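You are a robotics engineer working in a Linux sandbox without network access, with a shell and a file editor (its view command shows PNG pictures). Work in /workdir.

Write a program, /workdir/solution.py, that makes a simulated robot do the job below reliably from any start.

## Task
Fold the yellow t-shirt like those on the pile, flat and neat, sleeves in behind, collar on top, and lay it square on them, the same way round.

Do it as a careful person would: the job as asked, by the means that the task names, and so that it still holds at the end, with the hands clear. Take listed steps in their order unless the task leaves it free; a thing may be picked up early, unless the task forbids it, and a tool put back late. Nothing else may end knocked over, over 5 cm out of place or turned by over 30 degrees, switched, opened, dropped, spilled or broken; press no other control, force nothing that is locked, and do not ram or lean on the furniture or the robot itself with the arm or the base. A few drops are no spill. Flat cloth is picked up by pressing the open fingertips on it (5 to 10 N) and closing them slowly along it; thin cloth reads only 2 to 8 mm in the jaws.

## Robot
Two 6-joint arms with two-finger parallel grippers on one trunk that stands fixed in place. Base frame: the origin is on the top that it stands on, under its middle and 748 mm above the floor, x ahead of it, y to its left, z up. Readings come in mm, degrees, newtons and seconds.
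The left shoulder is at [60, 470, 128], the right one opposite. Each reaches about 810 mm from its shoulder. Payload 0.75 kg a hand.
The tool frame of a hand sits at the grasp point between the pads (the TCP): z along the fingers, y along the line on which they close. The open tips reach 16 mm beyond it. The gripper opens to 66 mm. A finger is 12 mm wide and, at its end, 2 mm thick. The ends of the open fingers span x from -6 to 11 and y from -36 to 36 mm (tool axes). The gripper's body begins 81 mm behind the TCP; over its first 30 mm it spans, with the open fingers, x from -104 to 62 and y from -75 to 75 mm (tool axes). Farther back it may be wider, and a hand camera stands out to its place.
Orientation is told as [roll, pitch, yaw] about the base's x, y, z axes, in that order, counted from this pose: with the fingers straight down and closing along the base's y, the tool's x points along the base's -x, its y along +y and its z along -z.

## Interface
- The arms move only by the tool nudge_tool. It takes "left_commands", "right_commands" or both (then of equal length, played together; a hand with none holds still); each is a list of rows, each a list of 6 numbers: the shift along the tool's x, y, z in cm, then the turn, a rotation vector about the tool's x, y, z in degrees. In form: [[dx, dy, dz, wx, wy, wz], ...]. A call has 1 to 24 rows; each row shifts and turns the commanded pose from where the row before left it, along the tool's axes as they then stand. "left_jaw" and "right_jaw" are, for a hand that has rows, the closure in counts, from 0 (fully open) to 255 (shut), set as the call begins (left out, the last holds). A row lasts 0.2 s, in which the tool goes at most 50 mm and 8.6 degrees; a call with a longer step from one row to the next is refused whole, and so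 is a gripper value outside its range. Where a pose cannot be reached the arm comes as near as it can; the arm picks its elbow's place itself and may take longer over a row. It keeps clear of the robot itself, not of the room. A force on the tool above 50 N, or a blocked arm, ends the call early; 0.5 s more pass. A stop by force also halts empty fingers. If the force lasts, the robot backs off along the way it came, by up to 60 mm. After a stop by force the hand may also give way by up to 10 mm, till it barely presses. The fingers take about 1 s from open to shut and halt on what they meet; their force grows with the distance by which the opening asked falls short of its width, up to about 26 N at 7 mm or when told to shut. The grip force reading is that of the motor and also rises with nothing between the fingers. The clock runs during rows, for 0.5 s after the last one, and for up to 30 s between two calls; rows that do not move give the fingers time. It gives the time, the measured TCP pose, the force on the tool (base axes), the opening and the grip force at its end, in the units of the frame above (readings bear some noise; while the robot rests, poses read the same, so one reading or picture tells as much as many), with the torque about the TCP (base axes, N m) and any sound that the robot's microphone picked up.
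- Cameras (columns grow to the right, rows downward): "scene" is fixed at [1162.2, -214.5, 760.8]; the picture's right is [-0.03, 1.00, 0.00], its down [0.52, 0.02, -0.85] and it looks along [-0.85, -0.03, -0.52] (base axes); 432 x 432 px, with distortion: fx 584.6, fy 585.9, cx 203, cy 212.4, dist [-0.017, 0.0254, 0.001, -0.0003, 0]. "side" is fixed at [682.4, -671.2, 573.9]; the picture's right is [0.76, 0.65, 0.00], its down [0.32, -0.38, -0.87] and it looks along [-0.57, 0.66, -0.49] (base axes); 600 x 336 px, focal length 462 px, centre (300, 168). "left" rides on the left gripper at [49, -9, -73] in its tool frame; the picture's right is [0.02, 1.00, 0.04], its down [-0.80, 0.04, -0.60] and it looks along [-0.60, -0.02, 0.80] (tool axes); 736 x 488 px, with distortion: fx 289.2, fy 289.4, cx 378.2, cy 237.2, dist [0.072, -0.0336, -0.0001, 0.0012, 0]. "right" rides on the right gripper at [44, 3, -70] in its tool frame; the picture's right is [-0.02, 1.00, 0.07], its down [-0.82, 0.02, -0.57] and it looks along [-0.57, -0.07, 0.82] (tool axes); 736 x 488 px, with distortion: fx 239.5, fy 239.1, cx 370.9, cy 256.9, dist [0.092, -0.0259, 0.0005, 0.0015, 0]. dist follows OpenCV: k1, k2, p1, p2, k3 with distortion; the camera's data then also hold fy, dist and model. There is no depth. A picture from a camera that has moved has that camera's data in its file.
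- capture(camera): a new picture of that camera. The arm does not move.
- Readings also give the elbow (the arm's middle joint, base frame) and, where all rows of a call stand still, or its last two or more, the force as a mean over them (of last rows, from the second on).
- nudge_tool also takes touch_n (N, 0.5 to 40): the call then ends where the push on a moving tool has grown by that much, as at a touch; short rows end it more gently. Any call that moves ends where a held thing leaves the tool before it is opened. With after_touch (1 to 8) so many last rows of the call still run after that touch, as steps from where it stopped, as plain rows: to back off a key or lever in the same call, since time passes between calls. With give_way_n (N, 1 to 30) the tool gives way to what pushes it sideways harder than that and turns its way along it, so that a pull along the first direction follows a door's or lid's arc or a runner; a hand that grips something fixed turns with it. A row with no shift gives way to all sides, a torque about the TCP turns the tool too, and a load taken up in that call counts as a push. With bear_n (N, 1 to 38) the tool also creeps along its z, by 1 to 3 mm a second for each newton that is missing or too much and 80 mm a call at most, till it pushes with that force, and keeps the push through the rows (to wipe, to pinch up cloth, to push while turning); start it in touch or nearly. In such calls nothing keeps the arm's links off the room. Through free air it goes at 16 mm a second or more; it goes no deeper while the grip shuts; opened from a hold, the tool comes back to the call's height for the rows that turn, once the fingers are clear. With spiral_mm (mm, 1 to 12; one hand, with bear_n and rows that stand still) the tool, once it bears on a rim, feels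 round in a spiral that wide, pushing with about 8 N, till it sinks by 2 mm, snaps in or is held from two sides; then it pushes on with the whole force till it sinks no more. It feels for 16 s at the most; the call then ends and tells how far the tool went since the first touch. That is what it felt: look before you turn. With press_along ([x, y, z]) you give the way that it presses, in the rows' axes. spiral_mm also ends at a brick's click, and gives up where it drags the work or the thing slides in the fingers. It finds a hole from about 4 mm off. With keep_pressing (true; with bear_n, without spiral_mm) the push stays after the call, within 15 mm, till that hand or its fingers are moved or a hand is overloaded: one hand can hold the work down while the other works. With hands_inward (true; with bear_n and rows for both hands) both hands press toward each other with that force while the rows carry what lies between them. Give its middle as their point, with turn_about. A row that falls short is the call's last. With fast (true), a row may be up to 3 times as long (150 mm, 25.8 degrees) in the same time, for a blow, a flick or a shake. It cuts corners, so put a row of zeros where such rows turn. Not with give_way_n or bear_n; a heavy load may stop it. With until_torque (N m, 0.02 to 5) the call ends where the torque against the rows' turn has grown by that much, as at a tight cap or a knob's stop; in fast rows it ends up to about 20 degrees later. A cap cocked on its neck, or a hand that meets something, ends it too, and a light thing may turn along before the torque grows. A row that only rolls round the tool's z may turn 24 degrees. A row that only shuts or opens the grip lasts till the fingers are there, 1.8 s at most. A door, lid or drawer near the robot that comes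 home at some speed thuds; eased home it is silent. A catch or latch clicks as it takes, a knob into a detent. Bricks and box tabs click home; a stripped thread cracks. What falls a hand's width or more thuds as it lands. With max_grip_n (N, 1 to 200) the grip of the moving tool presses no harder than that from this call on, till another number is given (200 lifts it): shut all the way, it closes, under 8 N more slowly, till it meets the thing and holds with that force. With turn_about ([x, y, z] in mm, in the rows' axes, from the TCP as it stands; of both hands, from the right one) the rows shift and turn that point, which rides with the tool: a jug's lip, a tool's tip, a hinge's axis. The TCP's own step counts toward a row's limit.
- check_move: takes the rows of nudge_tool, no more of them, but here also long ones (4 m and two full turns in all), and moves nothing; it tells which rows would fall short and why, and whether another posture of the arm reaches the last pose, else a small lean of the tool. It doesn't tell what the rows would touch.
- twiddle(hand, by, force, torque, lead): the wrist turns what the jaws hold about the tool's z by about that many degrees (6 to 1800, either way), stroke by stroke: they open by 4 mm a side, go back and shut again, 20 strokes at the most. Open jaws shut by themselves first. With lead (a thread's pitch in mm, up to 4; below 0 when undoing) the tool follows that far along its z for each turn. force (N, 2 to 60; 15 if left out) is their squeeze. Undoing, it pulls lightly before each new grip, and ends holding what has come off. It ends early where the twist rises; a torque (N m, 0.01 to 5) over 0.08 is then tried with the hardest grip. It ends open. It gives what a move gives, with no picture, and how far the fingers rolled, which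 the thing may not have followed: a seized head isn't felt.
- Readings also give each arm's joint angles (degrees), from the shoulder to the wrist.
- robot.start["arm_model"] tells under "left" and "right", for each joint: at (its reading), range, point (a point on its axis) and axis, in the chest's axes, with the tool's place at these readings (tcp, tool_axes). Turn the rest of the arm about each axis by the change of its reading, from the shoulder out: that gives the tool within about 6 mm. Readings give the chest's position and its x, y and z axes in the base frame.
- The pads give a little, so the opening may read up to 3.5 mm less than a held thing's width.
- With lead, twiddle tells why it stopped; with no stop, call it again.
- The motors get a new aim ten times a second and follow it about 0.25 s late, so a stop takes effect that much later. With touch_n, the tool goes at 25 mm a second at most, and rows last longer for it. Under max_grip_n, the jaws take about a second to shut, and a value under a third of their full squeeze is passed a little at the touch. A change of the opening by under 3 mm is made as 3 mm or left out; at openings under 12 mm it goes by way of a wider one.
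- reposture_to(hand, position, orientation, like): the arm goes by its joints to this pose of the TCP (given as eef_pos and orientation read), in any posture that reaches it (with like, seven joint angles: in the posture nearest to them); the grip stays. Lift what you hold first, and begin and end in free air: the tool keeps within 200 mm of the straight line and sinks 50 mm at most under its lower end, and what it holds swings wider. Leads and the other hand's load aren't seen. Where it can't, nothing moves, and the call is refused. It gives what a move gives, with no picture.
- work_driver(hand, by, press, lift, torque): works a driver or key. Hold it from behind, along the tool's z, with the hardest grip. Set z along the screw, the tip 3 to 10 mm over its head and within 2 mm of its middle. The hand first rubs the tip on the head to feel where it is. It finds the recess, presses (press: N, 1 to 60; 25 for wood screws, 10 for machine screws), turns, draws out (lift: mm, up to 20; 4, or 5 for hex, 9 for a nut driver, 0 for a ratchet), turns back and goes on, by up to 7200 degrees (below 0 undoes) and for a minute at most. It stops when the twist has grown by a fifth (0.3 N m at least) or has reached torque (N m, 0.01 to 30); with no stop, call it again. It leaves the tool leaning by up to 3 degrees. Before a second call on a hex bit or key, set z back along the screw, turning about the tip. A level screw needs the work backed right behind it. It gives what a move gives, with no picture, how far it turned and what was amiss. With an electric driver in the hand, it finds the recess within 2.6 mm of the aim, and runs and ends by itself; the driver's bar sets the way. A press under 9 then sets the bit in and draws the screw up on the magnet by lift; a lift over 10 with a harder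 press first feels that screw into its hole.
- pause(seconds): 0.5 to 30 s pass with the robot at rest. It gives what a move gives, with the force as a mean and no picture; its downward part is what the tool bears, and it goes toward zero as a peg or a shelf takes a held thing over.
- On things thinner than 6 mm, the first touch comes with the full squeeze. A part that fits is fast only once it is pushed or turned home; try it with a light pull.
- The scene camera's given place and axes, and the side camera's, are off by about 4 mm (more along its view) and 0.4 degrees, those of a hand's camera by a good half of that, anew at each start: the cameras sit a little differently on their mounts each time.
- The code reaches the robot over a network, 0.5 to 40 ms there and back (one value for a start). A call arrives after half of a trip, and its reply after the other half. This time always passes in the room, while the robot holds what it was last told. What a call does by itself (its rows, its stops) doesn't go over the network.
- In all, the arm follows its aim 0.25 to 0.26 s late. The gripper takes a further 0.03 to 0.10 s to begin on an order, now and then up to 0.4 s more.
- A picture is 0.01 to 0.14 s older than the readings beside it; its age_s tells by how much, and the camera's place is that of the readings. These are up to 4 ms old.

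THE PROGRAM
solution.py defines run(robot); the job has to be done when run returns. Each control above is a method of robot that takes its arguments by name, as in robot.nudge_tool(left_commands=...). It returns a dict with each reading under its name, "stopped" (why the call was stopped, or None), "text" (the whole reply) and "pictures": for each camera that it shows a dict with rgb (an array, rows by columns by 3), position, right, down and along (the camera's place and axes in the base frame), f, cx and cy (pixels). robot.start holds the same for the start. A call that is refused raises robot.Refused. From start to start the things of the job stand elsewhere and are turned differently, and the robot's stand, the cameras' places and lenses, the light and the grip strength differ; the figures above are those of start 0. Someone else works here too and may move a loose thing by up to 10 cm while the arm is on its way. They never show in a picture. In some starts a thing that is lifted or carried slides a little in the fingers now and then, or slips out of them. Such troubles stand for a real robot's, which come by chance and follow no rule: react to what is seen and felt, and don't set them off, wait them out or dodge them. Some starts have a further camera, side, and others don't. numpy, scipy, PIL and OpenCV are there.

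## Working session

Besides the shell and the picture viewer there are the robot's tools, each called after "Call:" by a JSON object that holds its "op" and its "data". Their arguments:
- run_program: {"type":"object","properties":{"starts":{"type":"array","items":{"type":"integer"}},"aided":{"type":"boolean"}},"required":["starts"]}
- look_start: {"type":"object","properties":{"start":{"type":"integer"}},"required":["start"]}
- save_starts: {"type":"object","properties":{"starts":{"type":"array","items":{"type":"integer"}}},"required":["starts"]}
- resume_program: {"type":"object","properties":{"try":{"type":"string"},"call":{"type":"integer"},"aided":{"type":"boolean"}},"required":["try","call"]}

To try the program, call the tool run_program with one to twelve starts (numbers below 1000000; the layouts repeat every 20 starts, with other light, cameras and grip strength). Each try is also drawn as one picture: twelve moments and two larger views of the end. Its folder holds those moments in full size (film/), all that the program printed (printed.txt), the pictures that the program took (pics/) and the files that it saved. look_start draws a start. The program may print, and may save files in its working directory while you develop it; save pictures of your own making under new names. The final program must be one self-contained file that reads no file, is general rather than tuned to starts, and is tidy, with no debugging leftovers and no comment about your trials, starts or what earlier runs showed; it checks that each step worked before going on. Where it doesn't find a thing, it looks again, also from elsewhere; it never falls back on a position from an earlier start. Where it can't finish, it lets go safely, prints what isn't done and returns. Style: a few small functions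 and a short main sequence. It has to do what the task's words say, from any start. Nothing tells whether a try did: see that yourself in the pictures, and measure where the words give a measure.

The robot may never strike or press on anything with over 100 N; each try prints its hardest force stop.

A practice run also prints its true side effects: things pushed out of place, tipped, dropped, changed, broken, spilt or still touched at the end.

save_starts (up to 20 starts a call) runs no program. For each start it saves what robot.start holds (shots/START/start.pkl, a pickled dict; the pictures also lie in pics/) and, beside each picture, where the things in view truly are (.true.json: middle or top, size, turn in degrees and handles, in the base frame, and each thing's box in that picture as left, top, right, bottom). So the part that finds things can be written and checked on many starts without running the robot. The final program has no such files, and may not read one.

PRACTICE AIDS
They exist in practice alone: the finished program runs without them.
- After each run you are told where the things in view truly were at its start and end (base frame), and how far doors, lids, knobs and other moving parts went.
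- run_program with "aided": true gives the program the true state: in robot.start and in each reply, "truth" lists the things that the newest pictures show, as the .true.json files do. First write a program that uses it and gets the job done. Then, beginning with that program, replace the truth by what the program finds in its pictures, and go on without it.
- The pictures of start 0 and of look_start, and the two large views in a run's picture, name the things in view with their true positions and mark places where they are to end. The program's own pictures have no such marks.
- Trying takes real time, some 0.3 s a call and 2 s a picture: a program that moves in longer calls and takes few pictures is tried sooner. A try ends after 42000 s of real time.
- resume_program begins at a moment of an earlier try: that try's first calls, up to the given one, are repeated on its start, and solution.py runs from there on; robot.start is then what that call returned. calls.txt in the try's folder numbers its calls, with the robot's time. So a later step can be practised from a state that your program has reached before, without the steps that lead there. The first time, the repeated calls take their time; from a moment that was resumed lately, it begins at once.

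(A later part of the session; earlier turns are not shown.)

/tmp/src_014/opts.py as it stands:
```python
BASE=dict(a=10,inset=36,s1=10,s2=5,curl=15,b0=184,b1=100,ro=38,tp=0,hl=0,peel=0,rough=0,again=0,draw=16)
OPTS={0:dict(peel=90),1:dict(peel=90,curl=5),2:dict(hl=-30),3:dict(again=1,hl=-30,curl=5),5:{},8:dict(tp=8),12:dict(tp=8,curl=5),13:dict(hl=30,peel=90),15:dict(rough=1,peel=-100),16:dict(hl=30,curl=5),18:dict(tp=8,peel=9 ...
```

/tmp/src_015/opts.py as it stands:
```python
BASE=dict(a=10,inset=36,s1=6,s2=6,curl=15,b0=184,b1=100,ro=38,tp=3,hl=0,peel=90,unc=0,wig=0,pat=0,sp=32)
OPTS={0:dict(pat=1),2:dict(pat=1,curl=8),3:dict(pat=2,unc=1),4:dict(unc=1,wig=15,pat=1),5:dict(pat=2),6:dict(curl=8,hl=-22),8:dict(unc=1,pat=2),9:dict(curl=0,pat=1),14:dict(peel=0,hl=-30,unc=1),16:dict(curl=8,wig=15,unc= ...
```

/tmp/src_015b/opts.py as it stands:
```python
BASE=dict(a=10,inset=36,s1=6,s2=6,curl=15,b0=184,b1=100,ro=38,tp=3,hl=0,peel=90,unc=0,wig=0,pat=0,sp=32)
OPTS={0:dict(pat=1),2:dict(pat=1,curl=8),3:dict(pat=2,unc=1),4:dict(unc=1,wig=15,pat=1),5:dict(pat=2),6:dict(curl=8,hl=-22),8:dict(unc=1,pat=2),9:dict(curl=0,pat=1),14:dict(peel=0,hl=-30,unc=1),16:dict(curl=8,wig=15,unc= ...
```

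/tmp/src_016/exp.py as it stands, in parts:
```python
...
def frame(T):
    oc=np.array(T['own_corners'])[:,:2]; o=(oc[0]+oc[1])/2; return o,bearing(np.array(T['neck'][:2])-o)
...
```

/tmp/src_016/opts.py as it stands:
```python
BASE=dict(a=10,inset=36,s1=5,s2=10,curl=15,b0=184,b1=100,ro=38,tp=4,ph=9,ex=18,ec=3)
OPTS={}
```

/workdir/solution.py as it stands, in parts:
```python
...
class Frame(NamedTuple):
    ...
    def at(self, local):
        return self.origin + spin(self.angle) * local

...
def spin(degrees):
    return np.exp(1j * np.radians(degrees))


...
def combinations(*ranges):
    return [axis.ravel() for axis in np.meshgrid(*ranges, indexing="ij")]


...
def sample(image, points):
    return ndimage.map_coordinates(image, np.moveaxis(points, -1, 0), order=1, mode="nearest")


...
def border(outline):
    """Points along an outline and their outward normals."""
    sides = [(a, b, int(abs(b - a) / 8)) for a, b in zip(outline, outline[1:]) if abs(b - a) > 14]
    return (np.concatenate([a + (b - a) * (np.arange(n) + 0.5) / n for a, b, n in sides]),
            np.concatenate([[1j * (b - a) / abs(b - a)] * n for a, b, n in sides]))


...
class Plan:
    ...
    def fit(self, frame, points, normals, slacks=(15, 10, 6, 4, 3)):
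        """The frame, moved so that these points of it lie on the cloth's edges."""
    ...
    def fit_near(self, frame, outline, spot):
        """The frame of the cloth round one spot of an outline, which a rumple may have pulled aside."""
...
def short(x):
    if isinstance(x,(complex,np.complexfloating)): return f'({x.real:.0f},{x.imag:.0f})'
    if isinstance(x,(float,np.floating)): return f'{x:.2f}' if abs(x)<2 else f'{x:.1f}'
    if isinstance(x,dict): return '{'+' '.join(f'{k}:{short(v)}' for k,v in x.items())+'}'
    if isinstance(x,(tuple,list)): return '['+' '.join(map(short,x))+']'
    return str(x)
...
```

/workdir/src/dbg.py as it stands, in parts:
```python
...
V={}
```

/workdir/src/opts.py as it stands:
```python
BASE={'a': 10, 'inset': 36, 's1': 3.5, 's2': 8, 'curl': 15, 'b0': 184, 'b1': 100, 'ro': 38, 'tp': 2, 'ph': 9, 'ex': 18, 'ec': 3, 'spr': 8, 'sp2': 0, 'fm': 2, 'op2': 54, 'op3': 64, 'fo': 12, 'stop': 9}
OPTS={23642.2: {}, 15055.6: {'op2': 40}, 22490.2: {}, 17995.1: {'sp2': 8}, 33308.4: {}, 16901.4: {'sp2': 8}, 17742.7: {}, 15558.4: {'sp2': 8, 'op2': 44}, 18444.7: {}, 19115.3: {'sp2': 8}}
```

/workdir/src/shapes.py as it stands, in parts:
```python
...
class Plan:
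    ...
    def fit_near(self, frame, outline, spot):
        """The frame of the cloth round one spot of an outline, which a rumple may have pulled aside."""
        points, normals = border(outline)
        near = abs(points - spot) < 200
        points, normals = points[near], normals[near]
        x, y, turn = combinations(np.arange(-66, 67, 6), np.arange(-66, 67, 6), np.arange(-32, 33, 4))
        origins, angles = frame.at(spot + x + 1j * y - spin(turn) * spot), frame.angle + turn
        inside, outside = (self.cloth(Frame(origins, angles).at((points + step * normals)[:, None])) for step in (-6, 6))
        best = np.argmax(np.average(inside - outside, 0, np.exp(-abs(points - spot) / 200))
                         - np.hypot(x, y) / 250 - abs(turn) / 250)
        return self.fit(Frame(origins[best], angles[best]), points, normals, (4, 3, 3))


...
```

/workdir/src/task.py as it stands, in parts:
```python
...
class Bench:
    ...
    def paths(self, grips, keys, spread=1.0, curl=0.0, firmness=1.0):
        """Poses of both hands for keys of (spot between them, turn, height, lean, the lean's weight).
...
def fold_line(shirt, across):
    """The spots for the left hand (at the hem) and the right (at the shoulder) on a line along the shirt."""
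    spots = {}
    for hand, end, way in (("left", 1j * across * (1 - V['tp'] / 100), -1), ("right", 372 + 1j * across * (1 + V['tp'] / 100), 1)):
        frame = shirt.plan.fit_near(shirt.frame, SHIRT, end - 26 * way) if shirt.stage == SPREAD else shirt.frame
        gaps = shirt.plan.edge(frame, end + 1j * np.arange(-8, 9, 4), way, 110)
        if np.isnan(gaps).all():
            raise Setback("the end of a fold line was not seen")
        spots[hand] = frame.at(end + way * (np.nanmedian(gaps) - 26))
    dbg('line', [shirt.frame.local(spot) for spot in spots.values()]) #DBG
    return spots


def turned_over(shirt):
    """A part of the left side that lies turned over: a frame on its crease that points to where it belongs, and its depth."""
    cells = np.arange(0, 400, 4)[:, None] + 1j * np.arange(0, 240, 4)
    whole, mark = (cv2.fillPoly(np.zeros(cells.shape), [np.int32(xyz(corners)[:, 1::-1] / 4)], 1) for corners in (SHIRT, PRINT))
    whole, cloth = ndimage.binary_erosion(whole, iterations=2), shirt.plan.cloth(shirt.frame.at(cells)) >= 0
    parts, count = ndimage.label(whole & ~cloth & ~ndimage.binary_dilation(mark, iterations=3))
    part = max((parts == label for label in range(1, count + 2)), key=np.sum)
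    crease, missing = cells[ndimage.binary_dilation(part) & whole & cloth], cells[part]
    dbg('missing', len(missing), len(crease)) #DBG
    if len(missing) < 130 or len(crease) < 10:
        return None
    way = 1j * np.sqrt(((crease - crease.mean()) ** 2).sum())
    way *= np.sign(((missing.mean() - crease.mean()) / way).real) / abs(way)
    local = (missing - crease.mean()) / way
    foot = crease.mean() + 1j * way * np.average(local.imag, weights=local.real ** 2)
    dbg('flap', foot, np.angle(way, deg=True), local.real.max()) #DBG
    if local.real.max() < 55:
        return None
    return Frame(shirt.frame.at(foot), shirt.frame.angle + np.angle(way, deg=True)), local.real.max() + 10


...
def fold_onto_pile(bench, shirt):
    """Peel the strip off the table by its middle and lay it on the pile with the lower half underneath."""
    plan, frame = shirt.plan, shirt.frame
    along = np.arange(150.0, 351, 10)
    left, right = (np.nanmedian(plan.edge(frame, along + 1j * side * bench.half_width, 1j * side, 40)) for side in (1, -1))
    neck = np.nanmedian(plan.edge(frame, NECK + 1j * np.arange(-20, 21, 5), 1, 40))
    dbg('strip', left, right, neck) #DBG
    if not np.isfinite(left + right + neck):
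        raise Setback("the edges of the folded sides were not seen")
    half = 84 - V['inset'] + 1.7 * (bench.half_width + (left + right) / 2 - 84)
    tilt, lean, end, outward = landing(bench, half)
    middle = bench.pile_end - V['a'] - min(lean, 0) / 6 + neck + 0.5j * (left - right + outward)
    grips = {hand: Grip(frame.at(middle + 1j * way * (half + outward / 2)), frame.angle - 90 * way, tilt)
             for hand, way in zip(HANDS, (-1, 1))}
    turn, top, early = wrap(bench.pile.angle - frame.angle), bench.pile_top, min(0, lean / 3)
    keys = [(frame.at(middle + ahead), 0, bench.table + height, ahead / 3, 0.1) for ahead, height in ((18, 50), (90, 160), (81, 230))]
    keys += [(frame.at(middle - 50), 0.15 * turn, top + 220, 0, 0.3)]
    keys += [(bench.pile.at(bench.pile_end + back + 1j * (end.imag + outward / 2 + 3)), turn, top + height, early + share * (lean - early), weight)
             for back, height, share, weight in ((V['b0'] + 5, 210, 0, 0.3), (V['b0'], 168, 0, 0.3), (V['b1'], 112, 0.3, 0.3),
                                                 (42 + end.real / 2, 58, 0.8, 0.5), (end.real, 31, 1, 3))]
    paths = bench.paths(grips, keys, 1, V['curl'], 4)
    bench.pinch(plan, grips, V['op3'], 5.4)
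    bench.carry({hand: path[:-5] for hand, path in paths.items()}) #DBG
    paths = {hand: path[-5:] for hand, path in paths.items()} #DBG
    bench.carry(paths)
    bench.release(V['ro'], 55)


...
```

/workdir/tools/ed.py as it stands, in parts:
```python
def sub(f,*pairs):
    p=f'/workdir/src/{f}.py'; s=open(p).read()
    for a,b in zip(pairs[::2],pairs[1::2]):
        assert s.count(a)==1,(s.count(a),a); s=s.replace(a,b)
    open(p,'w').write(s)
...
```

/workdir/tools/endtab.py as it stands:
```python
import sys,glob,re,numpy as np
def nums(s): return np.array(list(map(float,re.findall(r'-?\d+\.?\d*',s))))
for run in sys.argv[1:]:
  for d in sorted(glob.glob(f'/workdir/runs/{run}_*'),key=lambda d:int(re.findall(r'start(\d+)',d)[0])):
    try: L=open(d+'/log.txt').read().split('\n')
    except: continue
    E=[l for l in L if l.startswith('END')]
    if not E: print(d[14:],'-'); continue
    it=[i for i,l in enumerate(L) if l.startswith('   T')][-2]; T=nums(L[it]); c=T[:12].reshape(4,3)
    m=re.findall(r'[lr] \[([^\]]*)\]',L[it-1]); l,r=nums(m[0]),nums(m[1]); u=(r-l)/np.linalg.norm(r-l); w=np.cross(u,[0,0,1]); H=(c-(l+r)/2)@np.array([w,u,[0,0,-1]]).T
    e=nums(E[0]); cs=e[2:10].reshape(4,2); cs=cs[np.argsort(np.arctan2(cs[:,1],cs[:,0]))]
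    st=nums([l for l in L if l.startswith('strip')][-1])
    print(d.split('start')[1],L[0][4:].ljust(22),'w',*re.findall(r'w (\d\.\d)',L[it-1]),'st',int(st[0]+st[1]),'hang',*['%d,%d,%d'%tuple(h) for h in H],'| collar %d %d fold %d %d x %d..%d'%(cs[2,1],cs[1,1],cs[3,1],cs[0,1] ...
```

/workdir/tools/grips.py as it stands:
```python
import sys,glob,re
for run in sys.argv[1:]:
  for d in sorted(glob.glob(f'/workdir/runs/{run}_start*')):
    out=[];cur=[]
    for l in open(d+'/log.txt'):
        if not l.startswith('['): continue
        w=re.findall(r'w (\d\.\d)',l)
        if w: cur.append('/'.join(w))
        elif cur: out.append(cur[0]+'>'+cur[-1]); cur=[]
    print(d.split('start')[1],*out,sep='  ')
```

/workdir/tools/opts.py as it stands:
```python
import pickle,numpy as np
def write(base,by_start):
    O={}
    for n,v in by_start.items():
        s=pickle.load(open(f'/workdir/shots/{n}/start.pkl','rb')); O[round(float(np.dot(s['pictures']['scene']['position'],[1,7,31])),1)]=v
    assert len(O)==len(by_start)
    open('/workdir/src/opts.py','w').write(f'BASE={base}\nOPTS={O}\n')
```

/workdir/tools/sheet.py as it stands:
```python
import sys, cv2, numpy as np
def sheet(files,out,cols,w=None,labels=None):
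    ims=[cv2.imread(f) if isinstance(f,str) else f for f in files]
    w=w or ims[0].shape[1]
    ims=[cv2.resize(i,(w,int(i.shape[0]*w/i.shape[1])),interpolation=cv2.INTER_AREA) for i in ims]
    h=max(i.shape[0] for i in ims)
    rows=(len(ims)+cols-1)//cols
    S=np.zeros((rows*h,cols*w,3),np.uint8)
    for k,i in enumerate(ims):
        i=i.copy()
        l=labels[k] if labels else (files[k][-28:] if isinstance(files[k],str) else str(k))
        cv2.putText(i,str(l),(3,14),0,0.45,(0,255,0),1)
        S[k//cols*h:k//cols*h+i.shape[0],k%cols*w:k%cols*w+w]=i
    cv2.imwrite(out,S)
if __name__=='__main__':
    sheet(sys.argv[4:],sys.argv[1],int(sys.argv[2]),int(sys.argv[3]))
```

View /workdir/view/a.png

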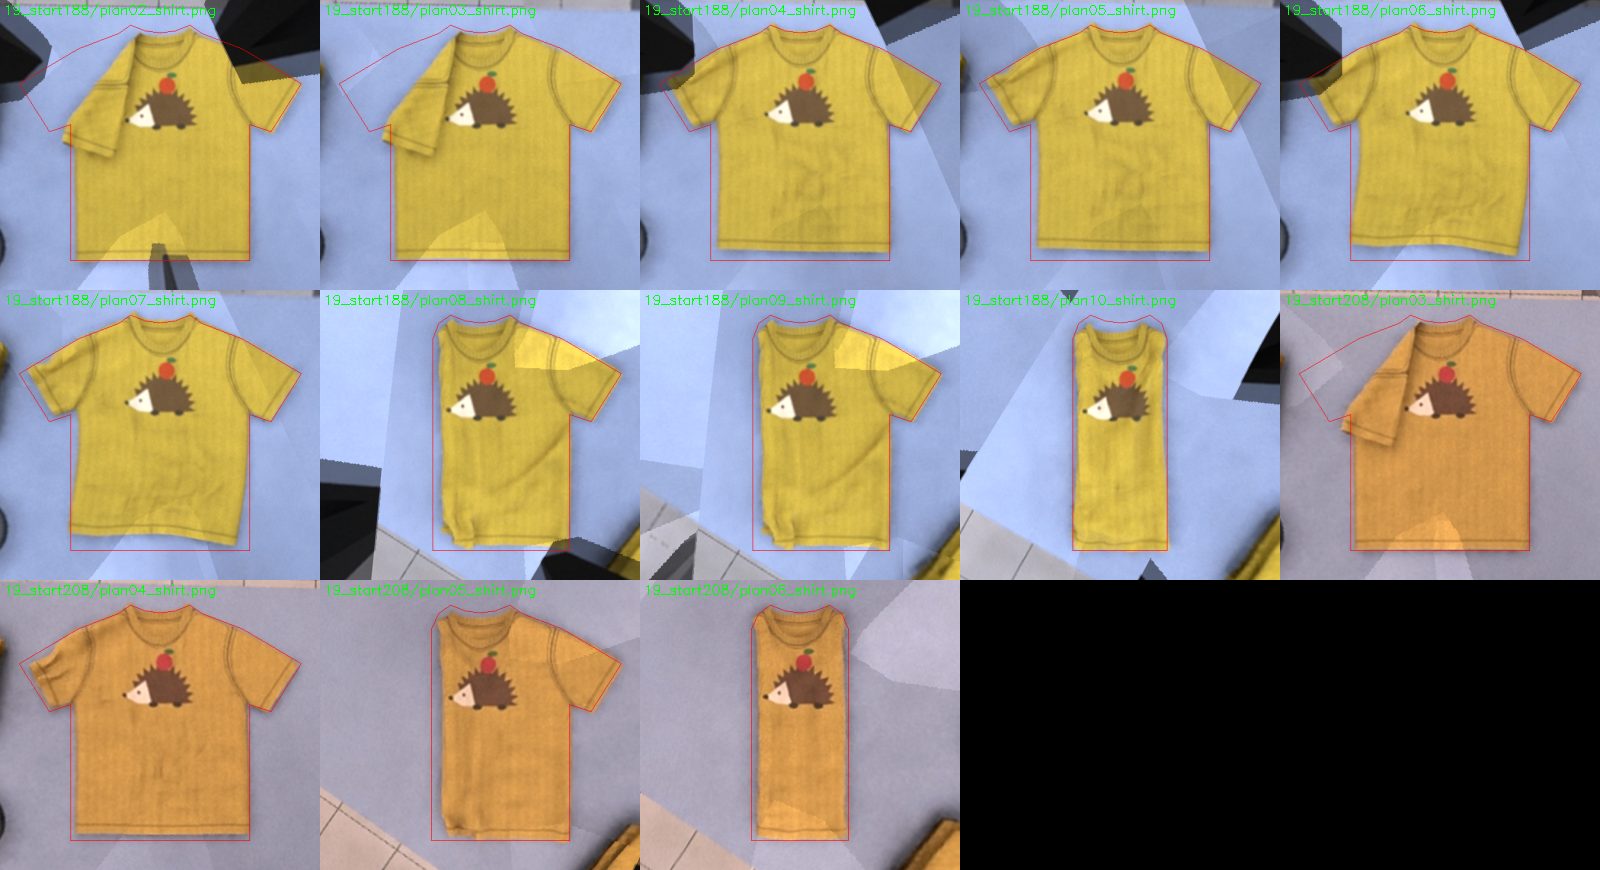

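```bash
cd /workdir && cat > /tmp/t_near.py <<'EOF'
import sys,glob,re,cv2,numpy as np; sys.path.insert(0,'/workdir'); sys.path.insert(0,'/workdir/tools')
import solution as S
from sheet import sheet
class P(S.Plan):
    def __init__(s,im):
        b,g,r=cv2.split(cv2.GaussianBlur(im.astype(np.float32),(0,0),1)+6); y=np.log(g/b); s.m=np.where(y>0.5*np.median(y[300:400,220:320]),1.,-1.)
    def cloth(s,spots): return S.sample(s.m,np.stack([440-spots.real,270-spots.imag],-1))
    def near(self,frame,spot,lim,rad):
        points, normals = S.border(S.SHIRT)
        near = (abs(points - spot) < rad)
        points, normals = points[near], normals[near]
        x, y, turn = S.combinations(np.arange(-66, 67, 6), np.arange(-66, 67, 6), np.arange(-32, 33, 4))
        origins, angles = frame.at(spot + x + 1j * y - S.spin(turn) * spot), frame.angle + turn
        inside, outside = (self.cloth(S.Frame(origins, angles).at((points + step * normals)[:, None])) for step in (-6, 6))
        best = np.argmax(np.average(inside - outside, 0, np.exp(-abs(points - spot) / 200)*np.where(points.imag<lim,1,.3)) - np.hypot(x, y) / 250 - abs(turn) / 250)
        k=points.imag<lim
        return self.fit(S.Frame(origins[best], angles[best]), points[k], normals[k], (6,4, 3, 3))
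ims=[];L=[]
for n in '019_start188 019_start208 019_start190 019_start198 019_start218 019_start193 019_start182 016_start162 015_start142 016_start172 015_start140 016_start171'.split():
    d='/workdir/runs/'+n; lines=[l for l in open(d+'/log.txt') if re.match('shirt|pile',l)]
    k=max(i for i,l in enumerate(lines) if re.match(r'shirt \[.*?\] 0 ',l))+1
    im=cv2.imread(f'{d}/plan{k:02d}_shirt.png'); p=P(im); F=S.Frame(0,0); out=[]
    for col,f in (((0,0,255),p.fit_near(F,S.SHIRT,346+88j)),((255,0,0),p.near(F,346+88j,165,200)),((0,160,0),p.near(F,346+60j,165,170))):
        z=f.at(346+88j); out.append(S.short(z)); cv2.circle(im,(int(270-z.imag),int(440-z.real)),4,col,-1)
    print(n,*out); ims.append(im[:260,:400]); L.append(n[9:])
sheet(ims,'/workdir/view/a.png',4,380,L)
EOF
python3 /tmp/t_near.py
```

```text
019_start188 (350,73) (348,79) (347,85)
019_start208 (347,79) (344,85) (344,89)
019_start190 (346,81) (345,81) (345,84)
019_start198 (347,78) (344,84) (344,88)
019_start218 (349,72) (345,80) (346,82)
019_start193 (346,88) (345,87) (345,88)
019_start182 (319,52) (320,45) (318,56)
016_start162 (319,51) (319,49) (318,55)
015_start142 (320,52) (320,48) (319,56)
016_start172 (344,85) (344,83) (344,84)
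015_start140 (342,85) (342,84) (341,86)
016_start171 (344,86) (343,86) (344,88)
```

View /workdir/view/a.png

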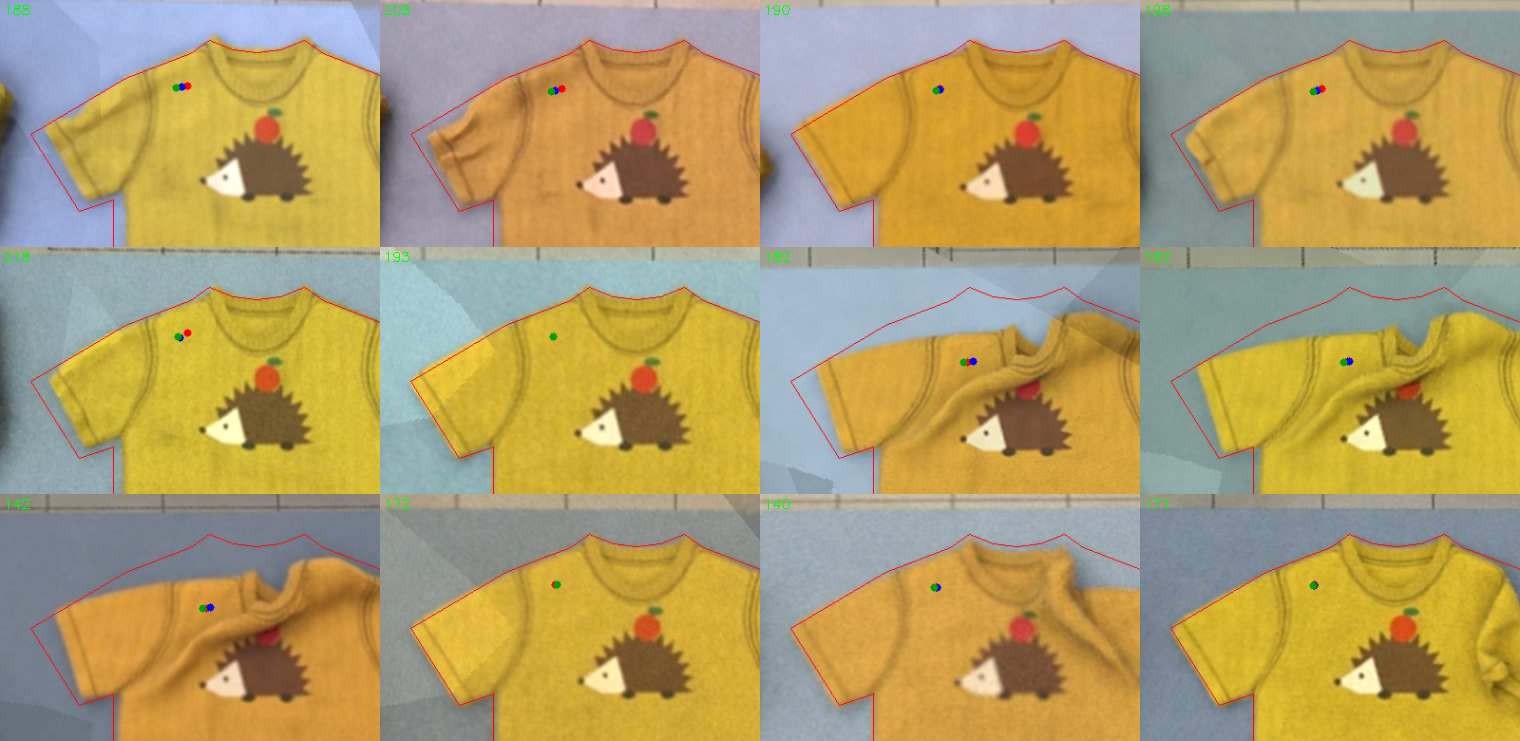

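```bash
cd /workdir && cp -r src /tmp/src_019 && cat > /tmp/e4.py <<'EOF'
exec(open('/workdir/tools/ed.py').read()); exec(open('/workdir/tools/opts.py').read())
sub('shapes','near = abs(points - spot) < 200','near = abs(points - spot) < 170','normals, (4, 3, 3))','normals, (6, 4, 3, 3))')
sub('task','SHIRT, end - 26 * way) if','SHIRT, end - 26 * way - 26j) if',
 'if len(missing) < 130 or len(crease) < 10:','if not 10 < len(crease) < len(missing) / 7:',
 "half = 84 - V['inset'] + 1.7 * (bench.half_width + (left + right) / 2 - 84)","half = max(38, 84 - V['inset'] + 1.7 * (bench.half_width + (left + right) / 2 - 84))",
 "bench.paths(grips, keys, 1, V['curl'], 4)","bench.paths(grips, keys, 1 + V['sp3'] / 2 / half, V['curl'], 4)")
write(dict(a=5,inset=36,s1=6.5,s2=11.5,curl=15,b0=184,b1=100,ro=38,tp=1,ph=9,ex=18,ec=3,spr=8,sp2=4,sp3=0,fm=2,op2=54,op3=64,fo=12,stop=9),
 {221:dict(sp3=8),235:dict(sp3=8),233:dict(sp3=8),188:dict(sp3=8),238:dict(sp3=8)})
EOF
python3 /tmp/e4.py && ./build.sh && python3 /tmp/t_near.py | cut -d' ' -f1,2 | tr '\n' ' '; grep -h -A1 missing runs/01[3-9]*/log.txt | grep -B1 flap | grep -v '^--' | paste - - | sort -k2 -n | awk '{print $2,$3,$5,$7}' | tr '\n' ';'
```

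```text
996 solution.py
019_start188 (351,73) 019_start208 (347,79) 019_start190 (346,81) 019_start198 (347,78) 019_start218 (349,73) 019_start193 (346,88) 019_start182 (319,52) 016_start162 (319,52) 015_start142 (320,52) 016_start172 (344,86) 015_start140 (342,85) 016_start171 (344,86) 181 44 (272,175) 32.7;190 34 (30,70) 24.0;223 38 (347,52) 39.9;224 38 (347,52) 40.1;228 38 (347,52) 40.3;229 38 (347,52) 40.3;232 49 (279,170) 45.8;233 38 (346,52) 40.9;240 112 (44,92) 58.5;272 49 (280,166) 50.7;279 51 (280,164) 52.5;281 53 (280,164) 53.8;336 57 (282,157) 62.9;513 35 (270,142) 84.3;519 35 (270,141) 85.0;519 35 (270,142) 84.1;520 35 (270,142) 84.3;525 35 (269,141) 85.4;533 44 (69,75) 88.8;544 46 (71,74) 90.5;553 46 (71,73) 91.7;698 41 (267,131) 90.4;715 41 (267,131) 90.7;727 40 (267,129) 92.3;730 38 (267,129) 91.9;731 39 (267,129) 92.6;737 38 (267,129) 92.9;
```

Call:
{"op": "run_program", "data": {"starts": [221,235,233,193,188,228,238,210,180,184,186,199], "aided": true}}

```text
start 221: the program ran to its end; ended at 308 s after 133 calls; force stops 0; side effects: none; picture: runs/020_start221/film.png
truly, at the start (base frame, mm): yellow t-shirt middle [353.0, -143.0, -6.0], its own corners (two of the hem, then the upper outer ends) [[99.0, -159.0, -7.0], [292.0, -390.0, -6.0], [578.0, -255.0, -5.0], [282.0, 98.0, -5.0]], the middle of its top edge [491.0, -27.0, -7.0], 100% lying open; folded yellow t-shirt middle [168.0, 196.0, 42.0], turned 132.0 degrees; folded yellow t-shirt middle [171.0, 190.0, 22.0], turned 133.0 degrees; folded yellow t-shirt middle [170.0, 200.0, 1.0], turned 131.0 degrees
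truly, at the end (base frame, mm): yellow t-shirt middle [167.0, 216.0, 65.0], its own corners (two of the hem, then the upper outer ends) [[139.0, 118.0, 58.0], [79.0, 204.0, 59.0], [131.0, 167.0, 66.0], [133.0, 194.0, 57.0]], the middle of its top edge [94.0, 158.0, 54.0], 27% lying open; folded yellow t-shirt middle [165.0, 209.0, 42.0], turned 133.0 degrees; folded yellow t-shirt middle [171.0, 190.0, 22.0], turned 133.0 degrees; folded yellow t-shirt middle [170.0, 200.0, 1.0], turned 131.0 degrees

start 235: the program ran to its end; ended at 308 s after 140 calls; force stops 0; side effects: none; picture: runs/020_start235/film.png
truly, at the start (base frame, mm): yellow t-shirt middle [334.0, -138.0, -6.0], its own corners (two of the hem, then the upper outer ends) [[92.0, -151.0, -8.0], [278.0, -386.0, -7.0], [356.0, -171.0, 6.0], [285.0, 101.0, -7.0]], the middle of its top edge [487.0, -35.0, -8.0], 92% lying open; folded yellow t-shirt middle [140.0, 198.0, 41.0], turned 131.0 degrees; folded yellow t-shirt middle [145.0, 192.0, 21.0], turned 133.0 degrees; folded yellow t-shirt middle [143.0, 201.0, 1.0], turned 130.0 degrees
truly, at the end (base frame, mm): yellow t-shirt middle [148.0, 213.0, 64.0], its own corners (two of the hem, then the upper outer ends) [[150.0, 114.0, 58.0], [66.0, 207.0, 61.0], [98.0, 186.0, 58.0], [103.0, 168.0, 58.0]], the middle of its top edge [68.0, 143.0, 53.0], 33% lying open; folded yellow t-shirt middle [141.0, 198.0, 41.0], turned 131.0 degrees; folded yellow t-shirt middle [145.0, 192.0, 21.0], turned 133.0 degrees; folded yellow t-shirt middle [143.0, 201.0, 1.0], turned 130.0 degrees

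start 233: the program ran to its end; ended at 318 s after 139 calls; force stops 0; side effects: none; picture: runs/020_start233/film.png
truly, at the start (base frame, mm): yellow t-shirt middle [338.0, -126.0, -6.0], its own corners (two of the hem, then the upper outer ends) [[83.0, -143.0, -6.0], [271.0, -233.0, 1.0], [558.0, -250.0, -7.0], [272.0, 111.0, -6.0]], the middle of its top edge [477.0, -20.0, -7.0], 96% lying open; folded yellow t-shirt middle [100.0, 198.0, 42.0], turned 108.0 degrees; folded yellow t-shirt middle [103.0, 195.0, 21.0], turned 109.0 degrees; folded yellow t-shirt middle [106.0, 203.0, 1.0], turned 107.0 degrees
truly, at the end (base frame, mm): yellow t-shirt middle [113.0, 213.0, 63.0], its own corners (two of the hem, then the upper outer ends) [[32.0, 147.0, 57.0], [41.0, 213.0, 62.0], [73.0, 188.0, 72.0], [52.0, 200.0, 66.0]], the middle of its top edge [24.0, 191.0, 54.0], 29% lying open; folded yellow t-shirt middle [100.0, 198.0, 42.0], turned 108.0 degrees; folded yellow t-shirt middle [103.0, 195.0, 21.0], turned 109.0 degrees; folded yellow t-shirt middle [106.0, 203.0, 1.0], turned 107.0 degrees

start 193: the program ran to its end; ended at 298 s after 132 calls; force stops 0; side effects: none; picture: runs/020_start193/film.png
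truly, at the start (base frame, mm): yellow t-shirt middle [338.0, -126.0, -6.0], its own corners (two of the hem, then the upper outer ends) [[83.0, -143.0, -6.0], [271.0, -233.0, 1.0], [558.0, -250.0, -7.0], [272.0, 112.0, -6.0]], the middle of its top edge [477.0, -20.0, -7.0], 96% lying open; folded yellow t-shirt middle [100.0, 198.0, 42.0], turned 108.0 degrees; folded yellow t-shirt middle [103.0, 195.0, 21.0], turned 109.0 degrees; folded yellow t-shirt middle [106.0, 203.0, 1.0], turned 107.0 degrees
truly, at the end (base frame, mm): yellow t-shirt middle [117.0, 208.0, 64.0], its own corners (two of the hem, then the upper outer ends) [[45.0, 146.0, 62.0], [41.0, 214.0, 62.0], [86.0, 174.0, 68.0], [56.0, 204.0, 65.0]], the middle of its top edge [23.0, 197.0, 56.0], 29% lying open; folded yellow t-shirt middle [100.0, 198.0, 42.0], turned 108.0 degrees; folded yellow t-shirt middle [103.0, 195.0, 21.0], turned 109.0 degrees; folded yellow t-shirt middle [106.0, 203.0, 1.0], turned 107.0 degrees

start 188: the program ran to its end; ended at 342 s after 154 calls; force stops 0; side effects: none; picture: runs/020_start188/film.png
truly, at the start (base frame, mm): yellow t-shirt middle [348.0, -135.0, -5.0], its own corners (two of the hem, then the upper outer ends) [[98.0, -148.0, -6.0], [291.0, -372.0, -6.0], [576.0, -231.0, -6.0], [280.0, -76.0, 6.0]], the middle of its top edge [480.0, -8.0, -6.0], 94% lying open; folded yellow t-shirt middle [154.0, 187.0, 43.0], turned 118.0 degrees; folded yellow t-shirt middle [156.0, 183.0, 22.0], turned 119.0 degrees; folded yellow t-shirt middle [159.0, 192.0, 2.0], turned 117.0 degrees
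truly, at the end (base frame, mm): yellow t-shirt middle [156.0, 206.0, 64.0], its own corners (two of the hem, then the upper outer ends) [[108.0, 137.0, 59.0], [72.0, 204.0, 63.0], [106.0, 193.0, 66.0], [97.0, 191.0, 63.0]], the middle of its top edge [65.0, 175.0, 55.0], 28% lying open; folded yellow t-shirt middle [157.0, 188.0, 43.0], turned 119.0 degrees; folded yellow t-shirt middle [156.0, 184.0, 22.0], turned 119.0 degrees; folded yellow t-shirt middle [159.0, 192.0, 2.0], turned 117.0 degrees

start 228: the program ran to its end; ended at 336 s after 151 calls; force stops 0; side effects: none; picture: runs/020_start228/film.png
truly, at the start (base frame, mm): yellow t-shirt middle [348.0, -135.0, -5.0], its own corners (two of the hem, then the upper outer ends) [[98.0, -148.0, -6.0], [291.0, -372.0, -6.0], [576.0, -231.0, -6.0], [280.0, -76.0, 6.0]], the middle of its top edge [480.0, -8.0, -6.0], 94% lying open; folded yellow t-shirt middle [154.0, 187.0, 43.0], turned 118.0 degrees; folded yellow t-shirt middle [156.0, 183.0, 22.0], turned 119.0 degrees; folded yellow t-shirt middle [159.0, 192.0, 2.0], turned 117.0 degrees
truly, at the end (base frame, mm): yellow t-shirt middle [161.0, 201.0, 65.0], its own corners (two of the hem, then the upper outer ends) [[129.0, 102.0, 63.0], [70.0, 226.0, 63.0], [126.0, 152.0, 64.0], [129.0, 187.0, 58.0]], the middle of its top edge [58.0, 179.0, 55.0], 30% lying open; folded yellow t-shirt middle [155.0, 188.0, 43.0], turned 118.0 degrees; folded yellow t-shirt middle [157.0, 184.0, 22.0], turned 120.0 degrees; folded yellow t-shirt middle [159.0, 192.0, 2.0], turned 117.0 degrees

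start 238: the program ran to its end; ended at 347 s after 154 calls; force stops 0; side effects: none; picture: runs/020_start238/film.png
truly, at the start (base frame, mm): yellow t-shirt middle [342.0, -121.0, -7.0], its own corners (two of the hem, then the upper outer ends) [[90.0, -127.0, -8.0], [281.0, -360.0, -8.0], [567.0, -223.0, -8.0], [298.0, -45.0, 7.0]], the middle of its top edge [474.0, 2.0, -8.0], 96% lying open; folded yellow t-shirt middle [162.0, 217.0, 41.0], turned 132.0 degrees; folded yellow t-shirt middle [166.0, 212.0, 21.0], turned 133.0 degrees; folded yellow t-shirt middle [165.0, 221.0, 0.0], turned 131.0 degrees
truly, at the end (base frame, mm): yellow t-shirt middle [165.0, 229.0, 63.0], its own corners (two of the hem, then the upper outer ends) [[131.0, 155.0, 60.0], [89.0, 204.0, 64.0], [134.0, 190.0, 65.0], [129.0, 207.0, 57.0]], the middle of its top edge [83.0, 176.0, 53.0], 28% lying open; folded yellow t-shirt middle [162.0, 217.0, 41.0], turned 132.0 degrees; folded yellow t-shirt middle [166.0, 212.0, 21.0], turned 133.0 degrees; folded yellow t-shirt middle [165.0, 221.0, 0.0], turned 131.0 degrees

start 210: the program ran to its end; ended at 332 s after 147 calls; force stops 0; side effects: none; picture: runs/020_start210/film.png
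truly, at the start (base frame, mm): yellow t-shirt middle [246.0, -187.0, -5.0], its own corners (two of the hem, then the upper outer ends) [[123.0, -175.0, 16.0], [41.0, -335.0, -5.0], [348.0, -411.0, -7.0], [339.0, 48.0, -6.0]], the middle of its top edge [424.0, -180.0, -7.0], 97% lying open; folded yellow t-shirt middle [263.0, 188.0, 42.0], turned 58.0 degrees; folded yellow t-shirt middle [265.0, 183.0, 22.0], turned 59.0 degrees; folded yellow t-shirt middle [273.0, 183.0, 1.0], turned 56.0 degrees
truly, at the end (base frame, mm): yellow t-shirt middle [268.0, 188.0, 65.0], its own corners (two of the hem, then the upper outer ends) [[154.0, 168.0, 60.0], [217.0, 269.0, 65.0], [227.0, 205.0, 72.0], [210.0, 220.0, 58.0]], the middle of its top edge [197.0, 247.0, 57.0], 28% lying open; folded yellow t-shirt middle [263.0, 188.0, 42.0], turned 58.0 degrees; folded yellow t-shirt middle [265.0, 183.0, 22.0], turned 59.0 degrees; folded yellow t-shirt middle [273.0, 183.0, 1.0], turned 56.0 degrees

start 180: the program ran to its end; ended at 282 s after 124 calls; force stops 0; side effects: none; picture: runs/020_start180/film.png
truly, at the start (base frame, mm): yellow t-shirt middle [254.0, -188.0, -5.0], its own corners (two of the hem, then the upper outer ends) [[56.0, -33.0, -7.0], [45.0, -334.0, -6.0], [375.0, -382.0, -7.0], [368.0, 31.0, -6.0]], the middle of its top edge [427.0, -204.0, -4.0], 99% lying open; folded yellow t-shirt middle [339.0, 184.0, 42.0], turned 88.0 degrees; folded yellow t-shirt middle [338.0, 179.0, 22.0], turned 89.0 degrees; folded yellow t-shirt middle [343.0, 185.0, 1.0], turned 86.0 degrees
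truly, at the end (base frame, mm): yellow t-shirt middle [352.0, 189.0, 64.0], its own corners (two of the hem, then the upper outer ends) [[265.0, 141.0, 60.0], [279.0, 233.0, 62.0], [283.0, 200.0, 67.0], [294.0, 196.0, 65.0]], the middle of its top edge [255.0, 194.0, 54.0], 29% lying open; folded yellow t-shirt middle [339.0, 184.0, 42.0], turned 88.0 degrees; folded yellow t-shirt middle [338.0, 179.0, 22.0], turned 89.0 degrees; folded yellow t-shirt middle [343.0, 185.0, 1.0], turned 86.0 degrees

start 184: the program ran to its end; ended at 314 s after 136 calls; force stops 0; side effects: none; picture: runs/020_start184/film.png
truly, at the start (base frame, mm): yellow t-shirt middle [292.0, -186.0, -2.0], its own corners (two of the hem, then the upper outer ends) [[78.0, -48.0, -3.0], [96.0, -348.0, -2.0], [406.0, -410.0, -1.0], [379.0, 50.0, -1.0]], the middle of its top edge [472.0, -175.0, -3.0], 100% lying open; folded yellow t-shirt middle [223.0, 193.0, 46.0], turned 80.0 degrees; folded yellow t-shirt middle [223.0, 188.0, 26.0], turned 82.0 degrees; folded yellow t-shirt middle [230.0, 193.0, 6.0], turned 79.0 degrees
truly, at the end (base frame, mm): yellow t-shirt middle [238.0, 189.0, 68.0], its own corners (two of the hem, then the upper outer ends) [[145.0, 142.0, 67.0], [176.0, 248.0, 65.0], [184.0, 168.0, 69.0], [201.0, 210.0, 62.0]], the middle of its top edge [139.0, 207.0, 58.0], 30% lying open; folded yellow t-shirt middle [223.0, 193.0, 46.0], turned 80.0 degrees; folded yellow t-shirt middle [223.0, 188.0, 26.0], turned 82.0 degrees; folded yellow t-shirt middle [230.0, 193.0, 6.0], turned 79.0 degrees

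start 186: the program ran to its end; ended at 302 s after 133 calls; force stops 0; side effects: none; picture: runs/020_start186/film.png
truly, at the start (base frame, mm): yellow t-shirt middle [303.0, -195.0, -1.0], its own corners (two of the hem, then the upper outer ends) [[90.0, -56.0, -1.0], [106.0, -356.0, -1.0], [416.0, -420.0, 0.0], [391.0, 40.0, 0.0]], the middle of its top edge [483.0, -185.0, -1.0], 100% lying open; folded yellow t-shirt middle [245.0, 168.0, 48.0], turned 73.0 degrees; folded yellow t-shirt middle [246.0, 164.0, 27.0], turned 74.0 degrees; folded yellow t-shirt middle [253.0, 168.0, 7.0], turned 71.0 degrees
truly, at the end (base frame, mm): yellow t-shirt middle [263.0, 168.0, 71.0], its own corners (two of the hem, then the upper outer ends) [[172.0, 169.0, 73.0], [205.0, 231.0, 70.0], [204.0, 181.0, 68.0], [240.0, 204.0, 77.0]], the middle of its top edge [164.0, 186.0, 66.0], 29% lying open; folded yellow t-shirt middle [245.0, 168.0, 48.0], turned 73.0 degrees; folded yellow t-shirt middle [246.0, 164.0, 27.0], turned 74.0 degrees; folded yellow t-shirt middle [253.0, 168.0, 7.0], turned 71.0 degrees

start 199: the program ran to its end; ended at 284 s after 127 calls; force stops 0; side effects: none; picture: runs/020_start199/film.png
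truly, at the start (base frame, mm): yellow t-shirt middle [439.0, -103.0, 2.0], its own corners (two of the hem, then the upper outer ends) [[241.0, 56.0, 1.0], [232.0, -245.0, 1.0], [520.0, -334.0, 3.0], [552.0, 122.0, 2.0]], the middle of its top edge [617.0, -113.0, 1.0], 100% lying open; folded yellow t-shirt middle [427.0, 272.0, 50.0], turned 81.0 degrees; folded yellow t-shirt middle [425.0, 267.0, 30.0], turned 82.0 degrees; folded yellow t-shirt middle [432.0, 273.0, 9.0], turned 80.0 degrees
truly, at the end (base frame, mm): yellow t-shirt middle [436.0, 267.0, 72.0], its own corners (two of the hem, then the upper outer ends) [[348.0, 226.0, 68.0], [353.0, 317.0, 65.0], [374.0, 250.0, 71.0], [396.0, 266.0, 66.0]], the middle of its top edge [341.0, 267.0, 62.0], 26% lying open; price stand middle [197.0, 441.0, 55.0], turned 92.0 degrees; folded yellow t-shirt middle [427.0, 272.0, 50.0], turned 81.0 degrees; folded yellow t-shirt middle [425.0, 267.0, 30.0], turned 82.0 degrees; folded yellow t-shirt middle [432.0, 273.0, 9.0], turned 80.0 degrees
```

```bash
cd /workdir && cp -r src /tmp/src_020; python3 tools/rep.py 020 end && python3 tools/endtab.py 020; python3 tools/grips.py 020; grep -h SETB runs/020_*/log.txt; tac runs/020_start221/log.txt | awk '{print} /^strip/{exit}' | tac | cut -c1-170 | sed -n '3,4p;11,28p'
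```

```text
180                        w 5.5 6.2 st 7 hang 17,42,145 5,-46,143 22,-10,129 10,-13,127 | collar 98 -99 fold 66 -79 x -98..80 slv 52,-12 43,-10 top 41 mean 16 -> 31 12
184                        w 7.8 6.2 st 1 hang 20,57,145 2,-30,145 15,23,108 0,-19,109 | collar 98 -89 fold 79 -76 x -100..77 slv 32,31 23,-11 top 38 mean 16 -> 33 12
186                        w 6.8 6.6 st 8 hang 37,22,128 39,-42,131 34,-2,119 24,-28,99 | collar 92 -90 fold 78 -86 x -97..80 slv 42,-2 12,-29 top 41 mean 17 -> 31 13
188 sp38                   w 5.2 6.2 st 1 hang 8,17,147 26,-48,146 32,-25,118 24,-28,126 | collar 69 -118 fold 77 -81 x -82..84 slv 42,-27 51,-30 top 47 mean 15 -> 34 11
193                        w 6.5 6.5 st 1 hang 56,23,125 30,-29,123 37,17,99 26,-20,115 | collar 76 -93 fold 82 -72 x -98..72 slv 20,22 38,-19 top 40 mean 16 -> 32 12
199                        w 4.8 6.6 st -9 hang 21,32,142 28,-38,142 34,9,122 5,-6,115 | collar 99 -66 fold 67 -70 x -83..78 slv 49,31 30,11 top 46 mean 15 -> 36 12
210                        w 6.8 7.2 st 3 hang 69,59,161 67,-46,137 46,-6,114 43,-18,131 | collar 102 -100 fold 69 -77 x -91..85 slv 37,8 59,3 top 39 mean 16 -> 32 13
221 sp38                   w 6.8 6.4 st -4 hang 27,41,142 20,-49,142 18,7,126 -9,-9,116 | collar 83 -99 fold 75 -74 x -84..81 slv 54,5 36,-11 top 38 mean 17 -> 32 13
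228                        w 5.3 6.0 st -3 hang 20,48,139 12,-67,144 19,10,122 -12,-12,127 | collar 49 -116 fold 73 -79 x -89..84 slv 42,17 23,-10 top 45 mean 15 -> 31 12
233 sp38                   w 6.5 6.1 st 0 hang 40,24,150 11,-29,141 33,5,115 34,-9,134 | collar 84 -91 fold 77 -80 x -99..72 slv 30,3 46,-16 top 42 mean 14 -> 32 11
235 sp38                   w 5.7 6.5 st 18 hang -5,62,144 -5,-41,145 6,-18,121 14,-2,129 | collar 107 -97 fold 84 -93 x -94..88 slv 39,-22 48,0 top 35 mean 17 -> 31 13
238 sp38                   w 6.4 6.8 st 1 hang 25,20,142 24,-34,142 33,-6,113 1,-12,120 | collar 85 -107 fold 78 -75 x -84..83 slv 41,2 31,-15 top 39 mean 16 -> 28 12
180  3.2/8.1>3.2/3.4  5.2/6.6>4.2/3.4  6.2/7.0>5.5/6.2
184  7.1/4.3>3.4/3.7  3.7/6.2>3.7/3.7  8.1/6.8>7.8/6.2
186  4.8/5.4>4.1/3.2  5.8/4.4>3.4/4.2  7.5/7.3>6.8/6.6
188  5.2/6.2>2.9/3.4  8.3/3.9>3.1/3.6  5.2/6.8>5.2/6.8  7.0>4.9/6.2
193  7.2/3.6>3.6/3.2  4.3/6.5>4.0/3.6  6.8/6.8>6.5/6.5
199  5.7/3.6>5.1/3.3  6.3/4.2>3.6/4.2  6.0/7.5>4.8/6.6
210  5.5/6.5>3.2/3.8  4.2/4.8>4.0/4.0  7.5/8.2>6.8/7.2
221  2.8/6.0>2.8/3.2  5.6/7.2>3.6/3.2  7.6/6.8>6.8/6.4
228  4.3/5.3>2.4/3.4  6.2/4.1>3.1/3.8  6.2/6.5>5.3/6.2
233  3.2/6.0>3.1/5.4  4.2/6.1>4.1/3.7  7.0/6.5>6.3/6.1
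235  3.0/6.1>2.7/3.4  4.2/6.1>3.8/3.0  6.1/6.8>5.7/6.5
238  4.5/7.9>4.2/3.5  5.9/3.8>3.4/3.8  6.9/7.0>6.2/6.8
left leans [[0 45 -7] [0 52 -30] [0 52 -30] [0 52 -7] [0 52 0] [0 52 7] [0 52 7] [0 52 15] [0 45 30]] strain 0.00
right leans [[0 45 0] [0 52 0] [0 52 -15] [0 52 -15] [0 52 -15] [0 52 -15] [0 52 -15] [0 52 -15] [0 52 -22]] strain 0.00
[634] t231.7 l [ 270 -136  -19] e [ 3 -3 18] 2 Fz 10.5 w 62.8 | r [ 346 -159  -10] e [ 3  1 11] 1 Fz 11.3 w 63.2 | 
[757] t238.8 l [ 270 -136  -19] e [ 5 -5 18] 2 Fz 8.0 w 7.6 | r [ 346 -159  -10] e [ 3  2 11] 1 Fz 12.4 w 6.8 | 
[833] t244.2 l [242 -37 265] e [ 3  0 -8] 1 Fz 0.7 w 6.8 | r [320 -76 265] e [ 1  2 -9] 2 Fz 0.7 w 6.4 | 
[900] t248.1 l [ 93 187 196] e [-1  2  0] 1 Fz 1.1 w 6.8 | r [152 123 196] e [-6 -3 -4] 1 Fz -0.5 w 6.4 | 
   T {own_corners:[[130.0 106.0 54.0] [74.0 177.0 54.0] [114.0 137.0 70.0] [123.0 168.0 80.0]] neck:[82.0 134.0 37.0] top_z:214.0}
[959] t250.7 l [189 276  78] e [ 2 -3  3] 2 Fz 1.3 w 6.8 | r [249 212  78] e [-2 -1 -2] 1 Fz 2.6 w 6.4 | 
   T {own_corners:[[151.0 120.0 66.0] [95.0 199.0 67.0] [138.0 164.0 76.0] [142.0 187.0 57.0]] neck:[109.0 157.0 59.0] top_z:101.0}
[995] t252.0 l [189 276  81] e [3 0 0] 1 Fz -1.0 w 37.6 | r [249 212 104] e [ -1  -3 -20] 2 Fz -1.2 w 37.6 | 
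[1011] t253.8 l [149 292 154] e [ 4  3 -3] 1 Fz -2.2 w 37.6 | r [269 171 175] e [  0   2 -21] 2 Fz -2.1 w 37.6 | 
[1015] t259.1 l [151 212 254] e [-1  3  0] 1 Fz -2.4 w 65.6 | r [ 398 -442  273] e [ 2  1 -2] 1 Fz 1.8 w 65.6 | 
[1016] t260.7 l [170 191 270] e [-1  3  1] 1 Fz -3.2 w 65.6 | r [ 330 -520  280] e [ 2  0 -2] 1 Fz 2.1 w 65.6 | 
END {centre:[(-6,-4)] corners:[(78,83) (-80,75) (-88,-74) (70,-99)] own_corners:[(74,46) (64,-52) (54,5) (36,-11)] neck:[(81,-10)]} 38 0.25 pile (3,-3) 17
[1019] t263.7 l [128 191 107] e [3 2 5] 1 Fz 2.2 w 65.6 | r [ 330 -520  280] e [ 2  0 -2] 1 Fz 1.6 w 65.6 | 
[1072] t269.0 l [160 188 107] e [ 2 -2 -1] 1 Fz 0.0 w 65.6 | 
[1118] t274.4 l [195 199 107] e [ 1  3 -6] 1 Fz -2.2 w 65.6 | 
[1158] t279.7 l [234 234  81] e [ 0  5 -5] 0 Fz -2.7 w 65.6 | 
[1162] t280.6 l [234 234 107] e [ 0  4 -5] 1 Fz -2.6 w 65.6 | 
[1166] t285.4 l [174 279 340] e [ 0  4 -4] 0 Fz -1.4 w 65.6 | r [ 330 -520  280] e [ 2  0 -2] 1 Fz 1.6 w 65.6 | 
```

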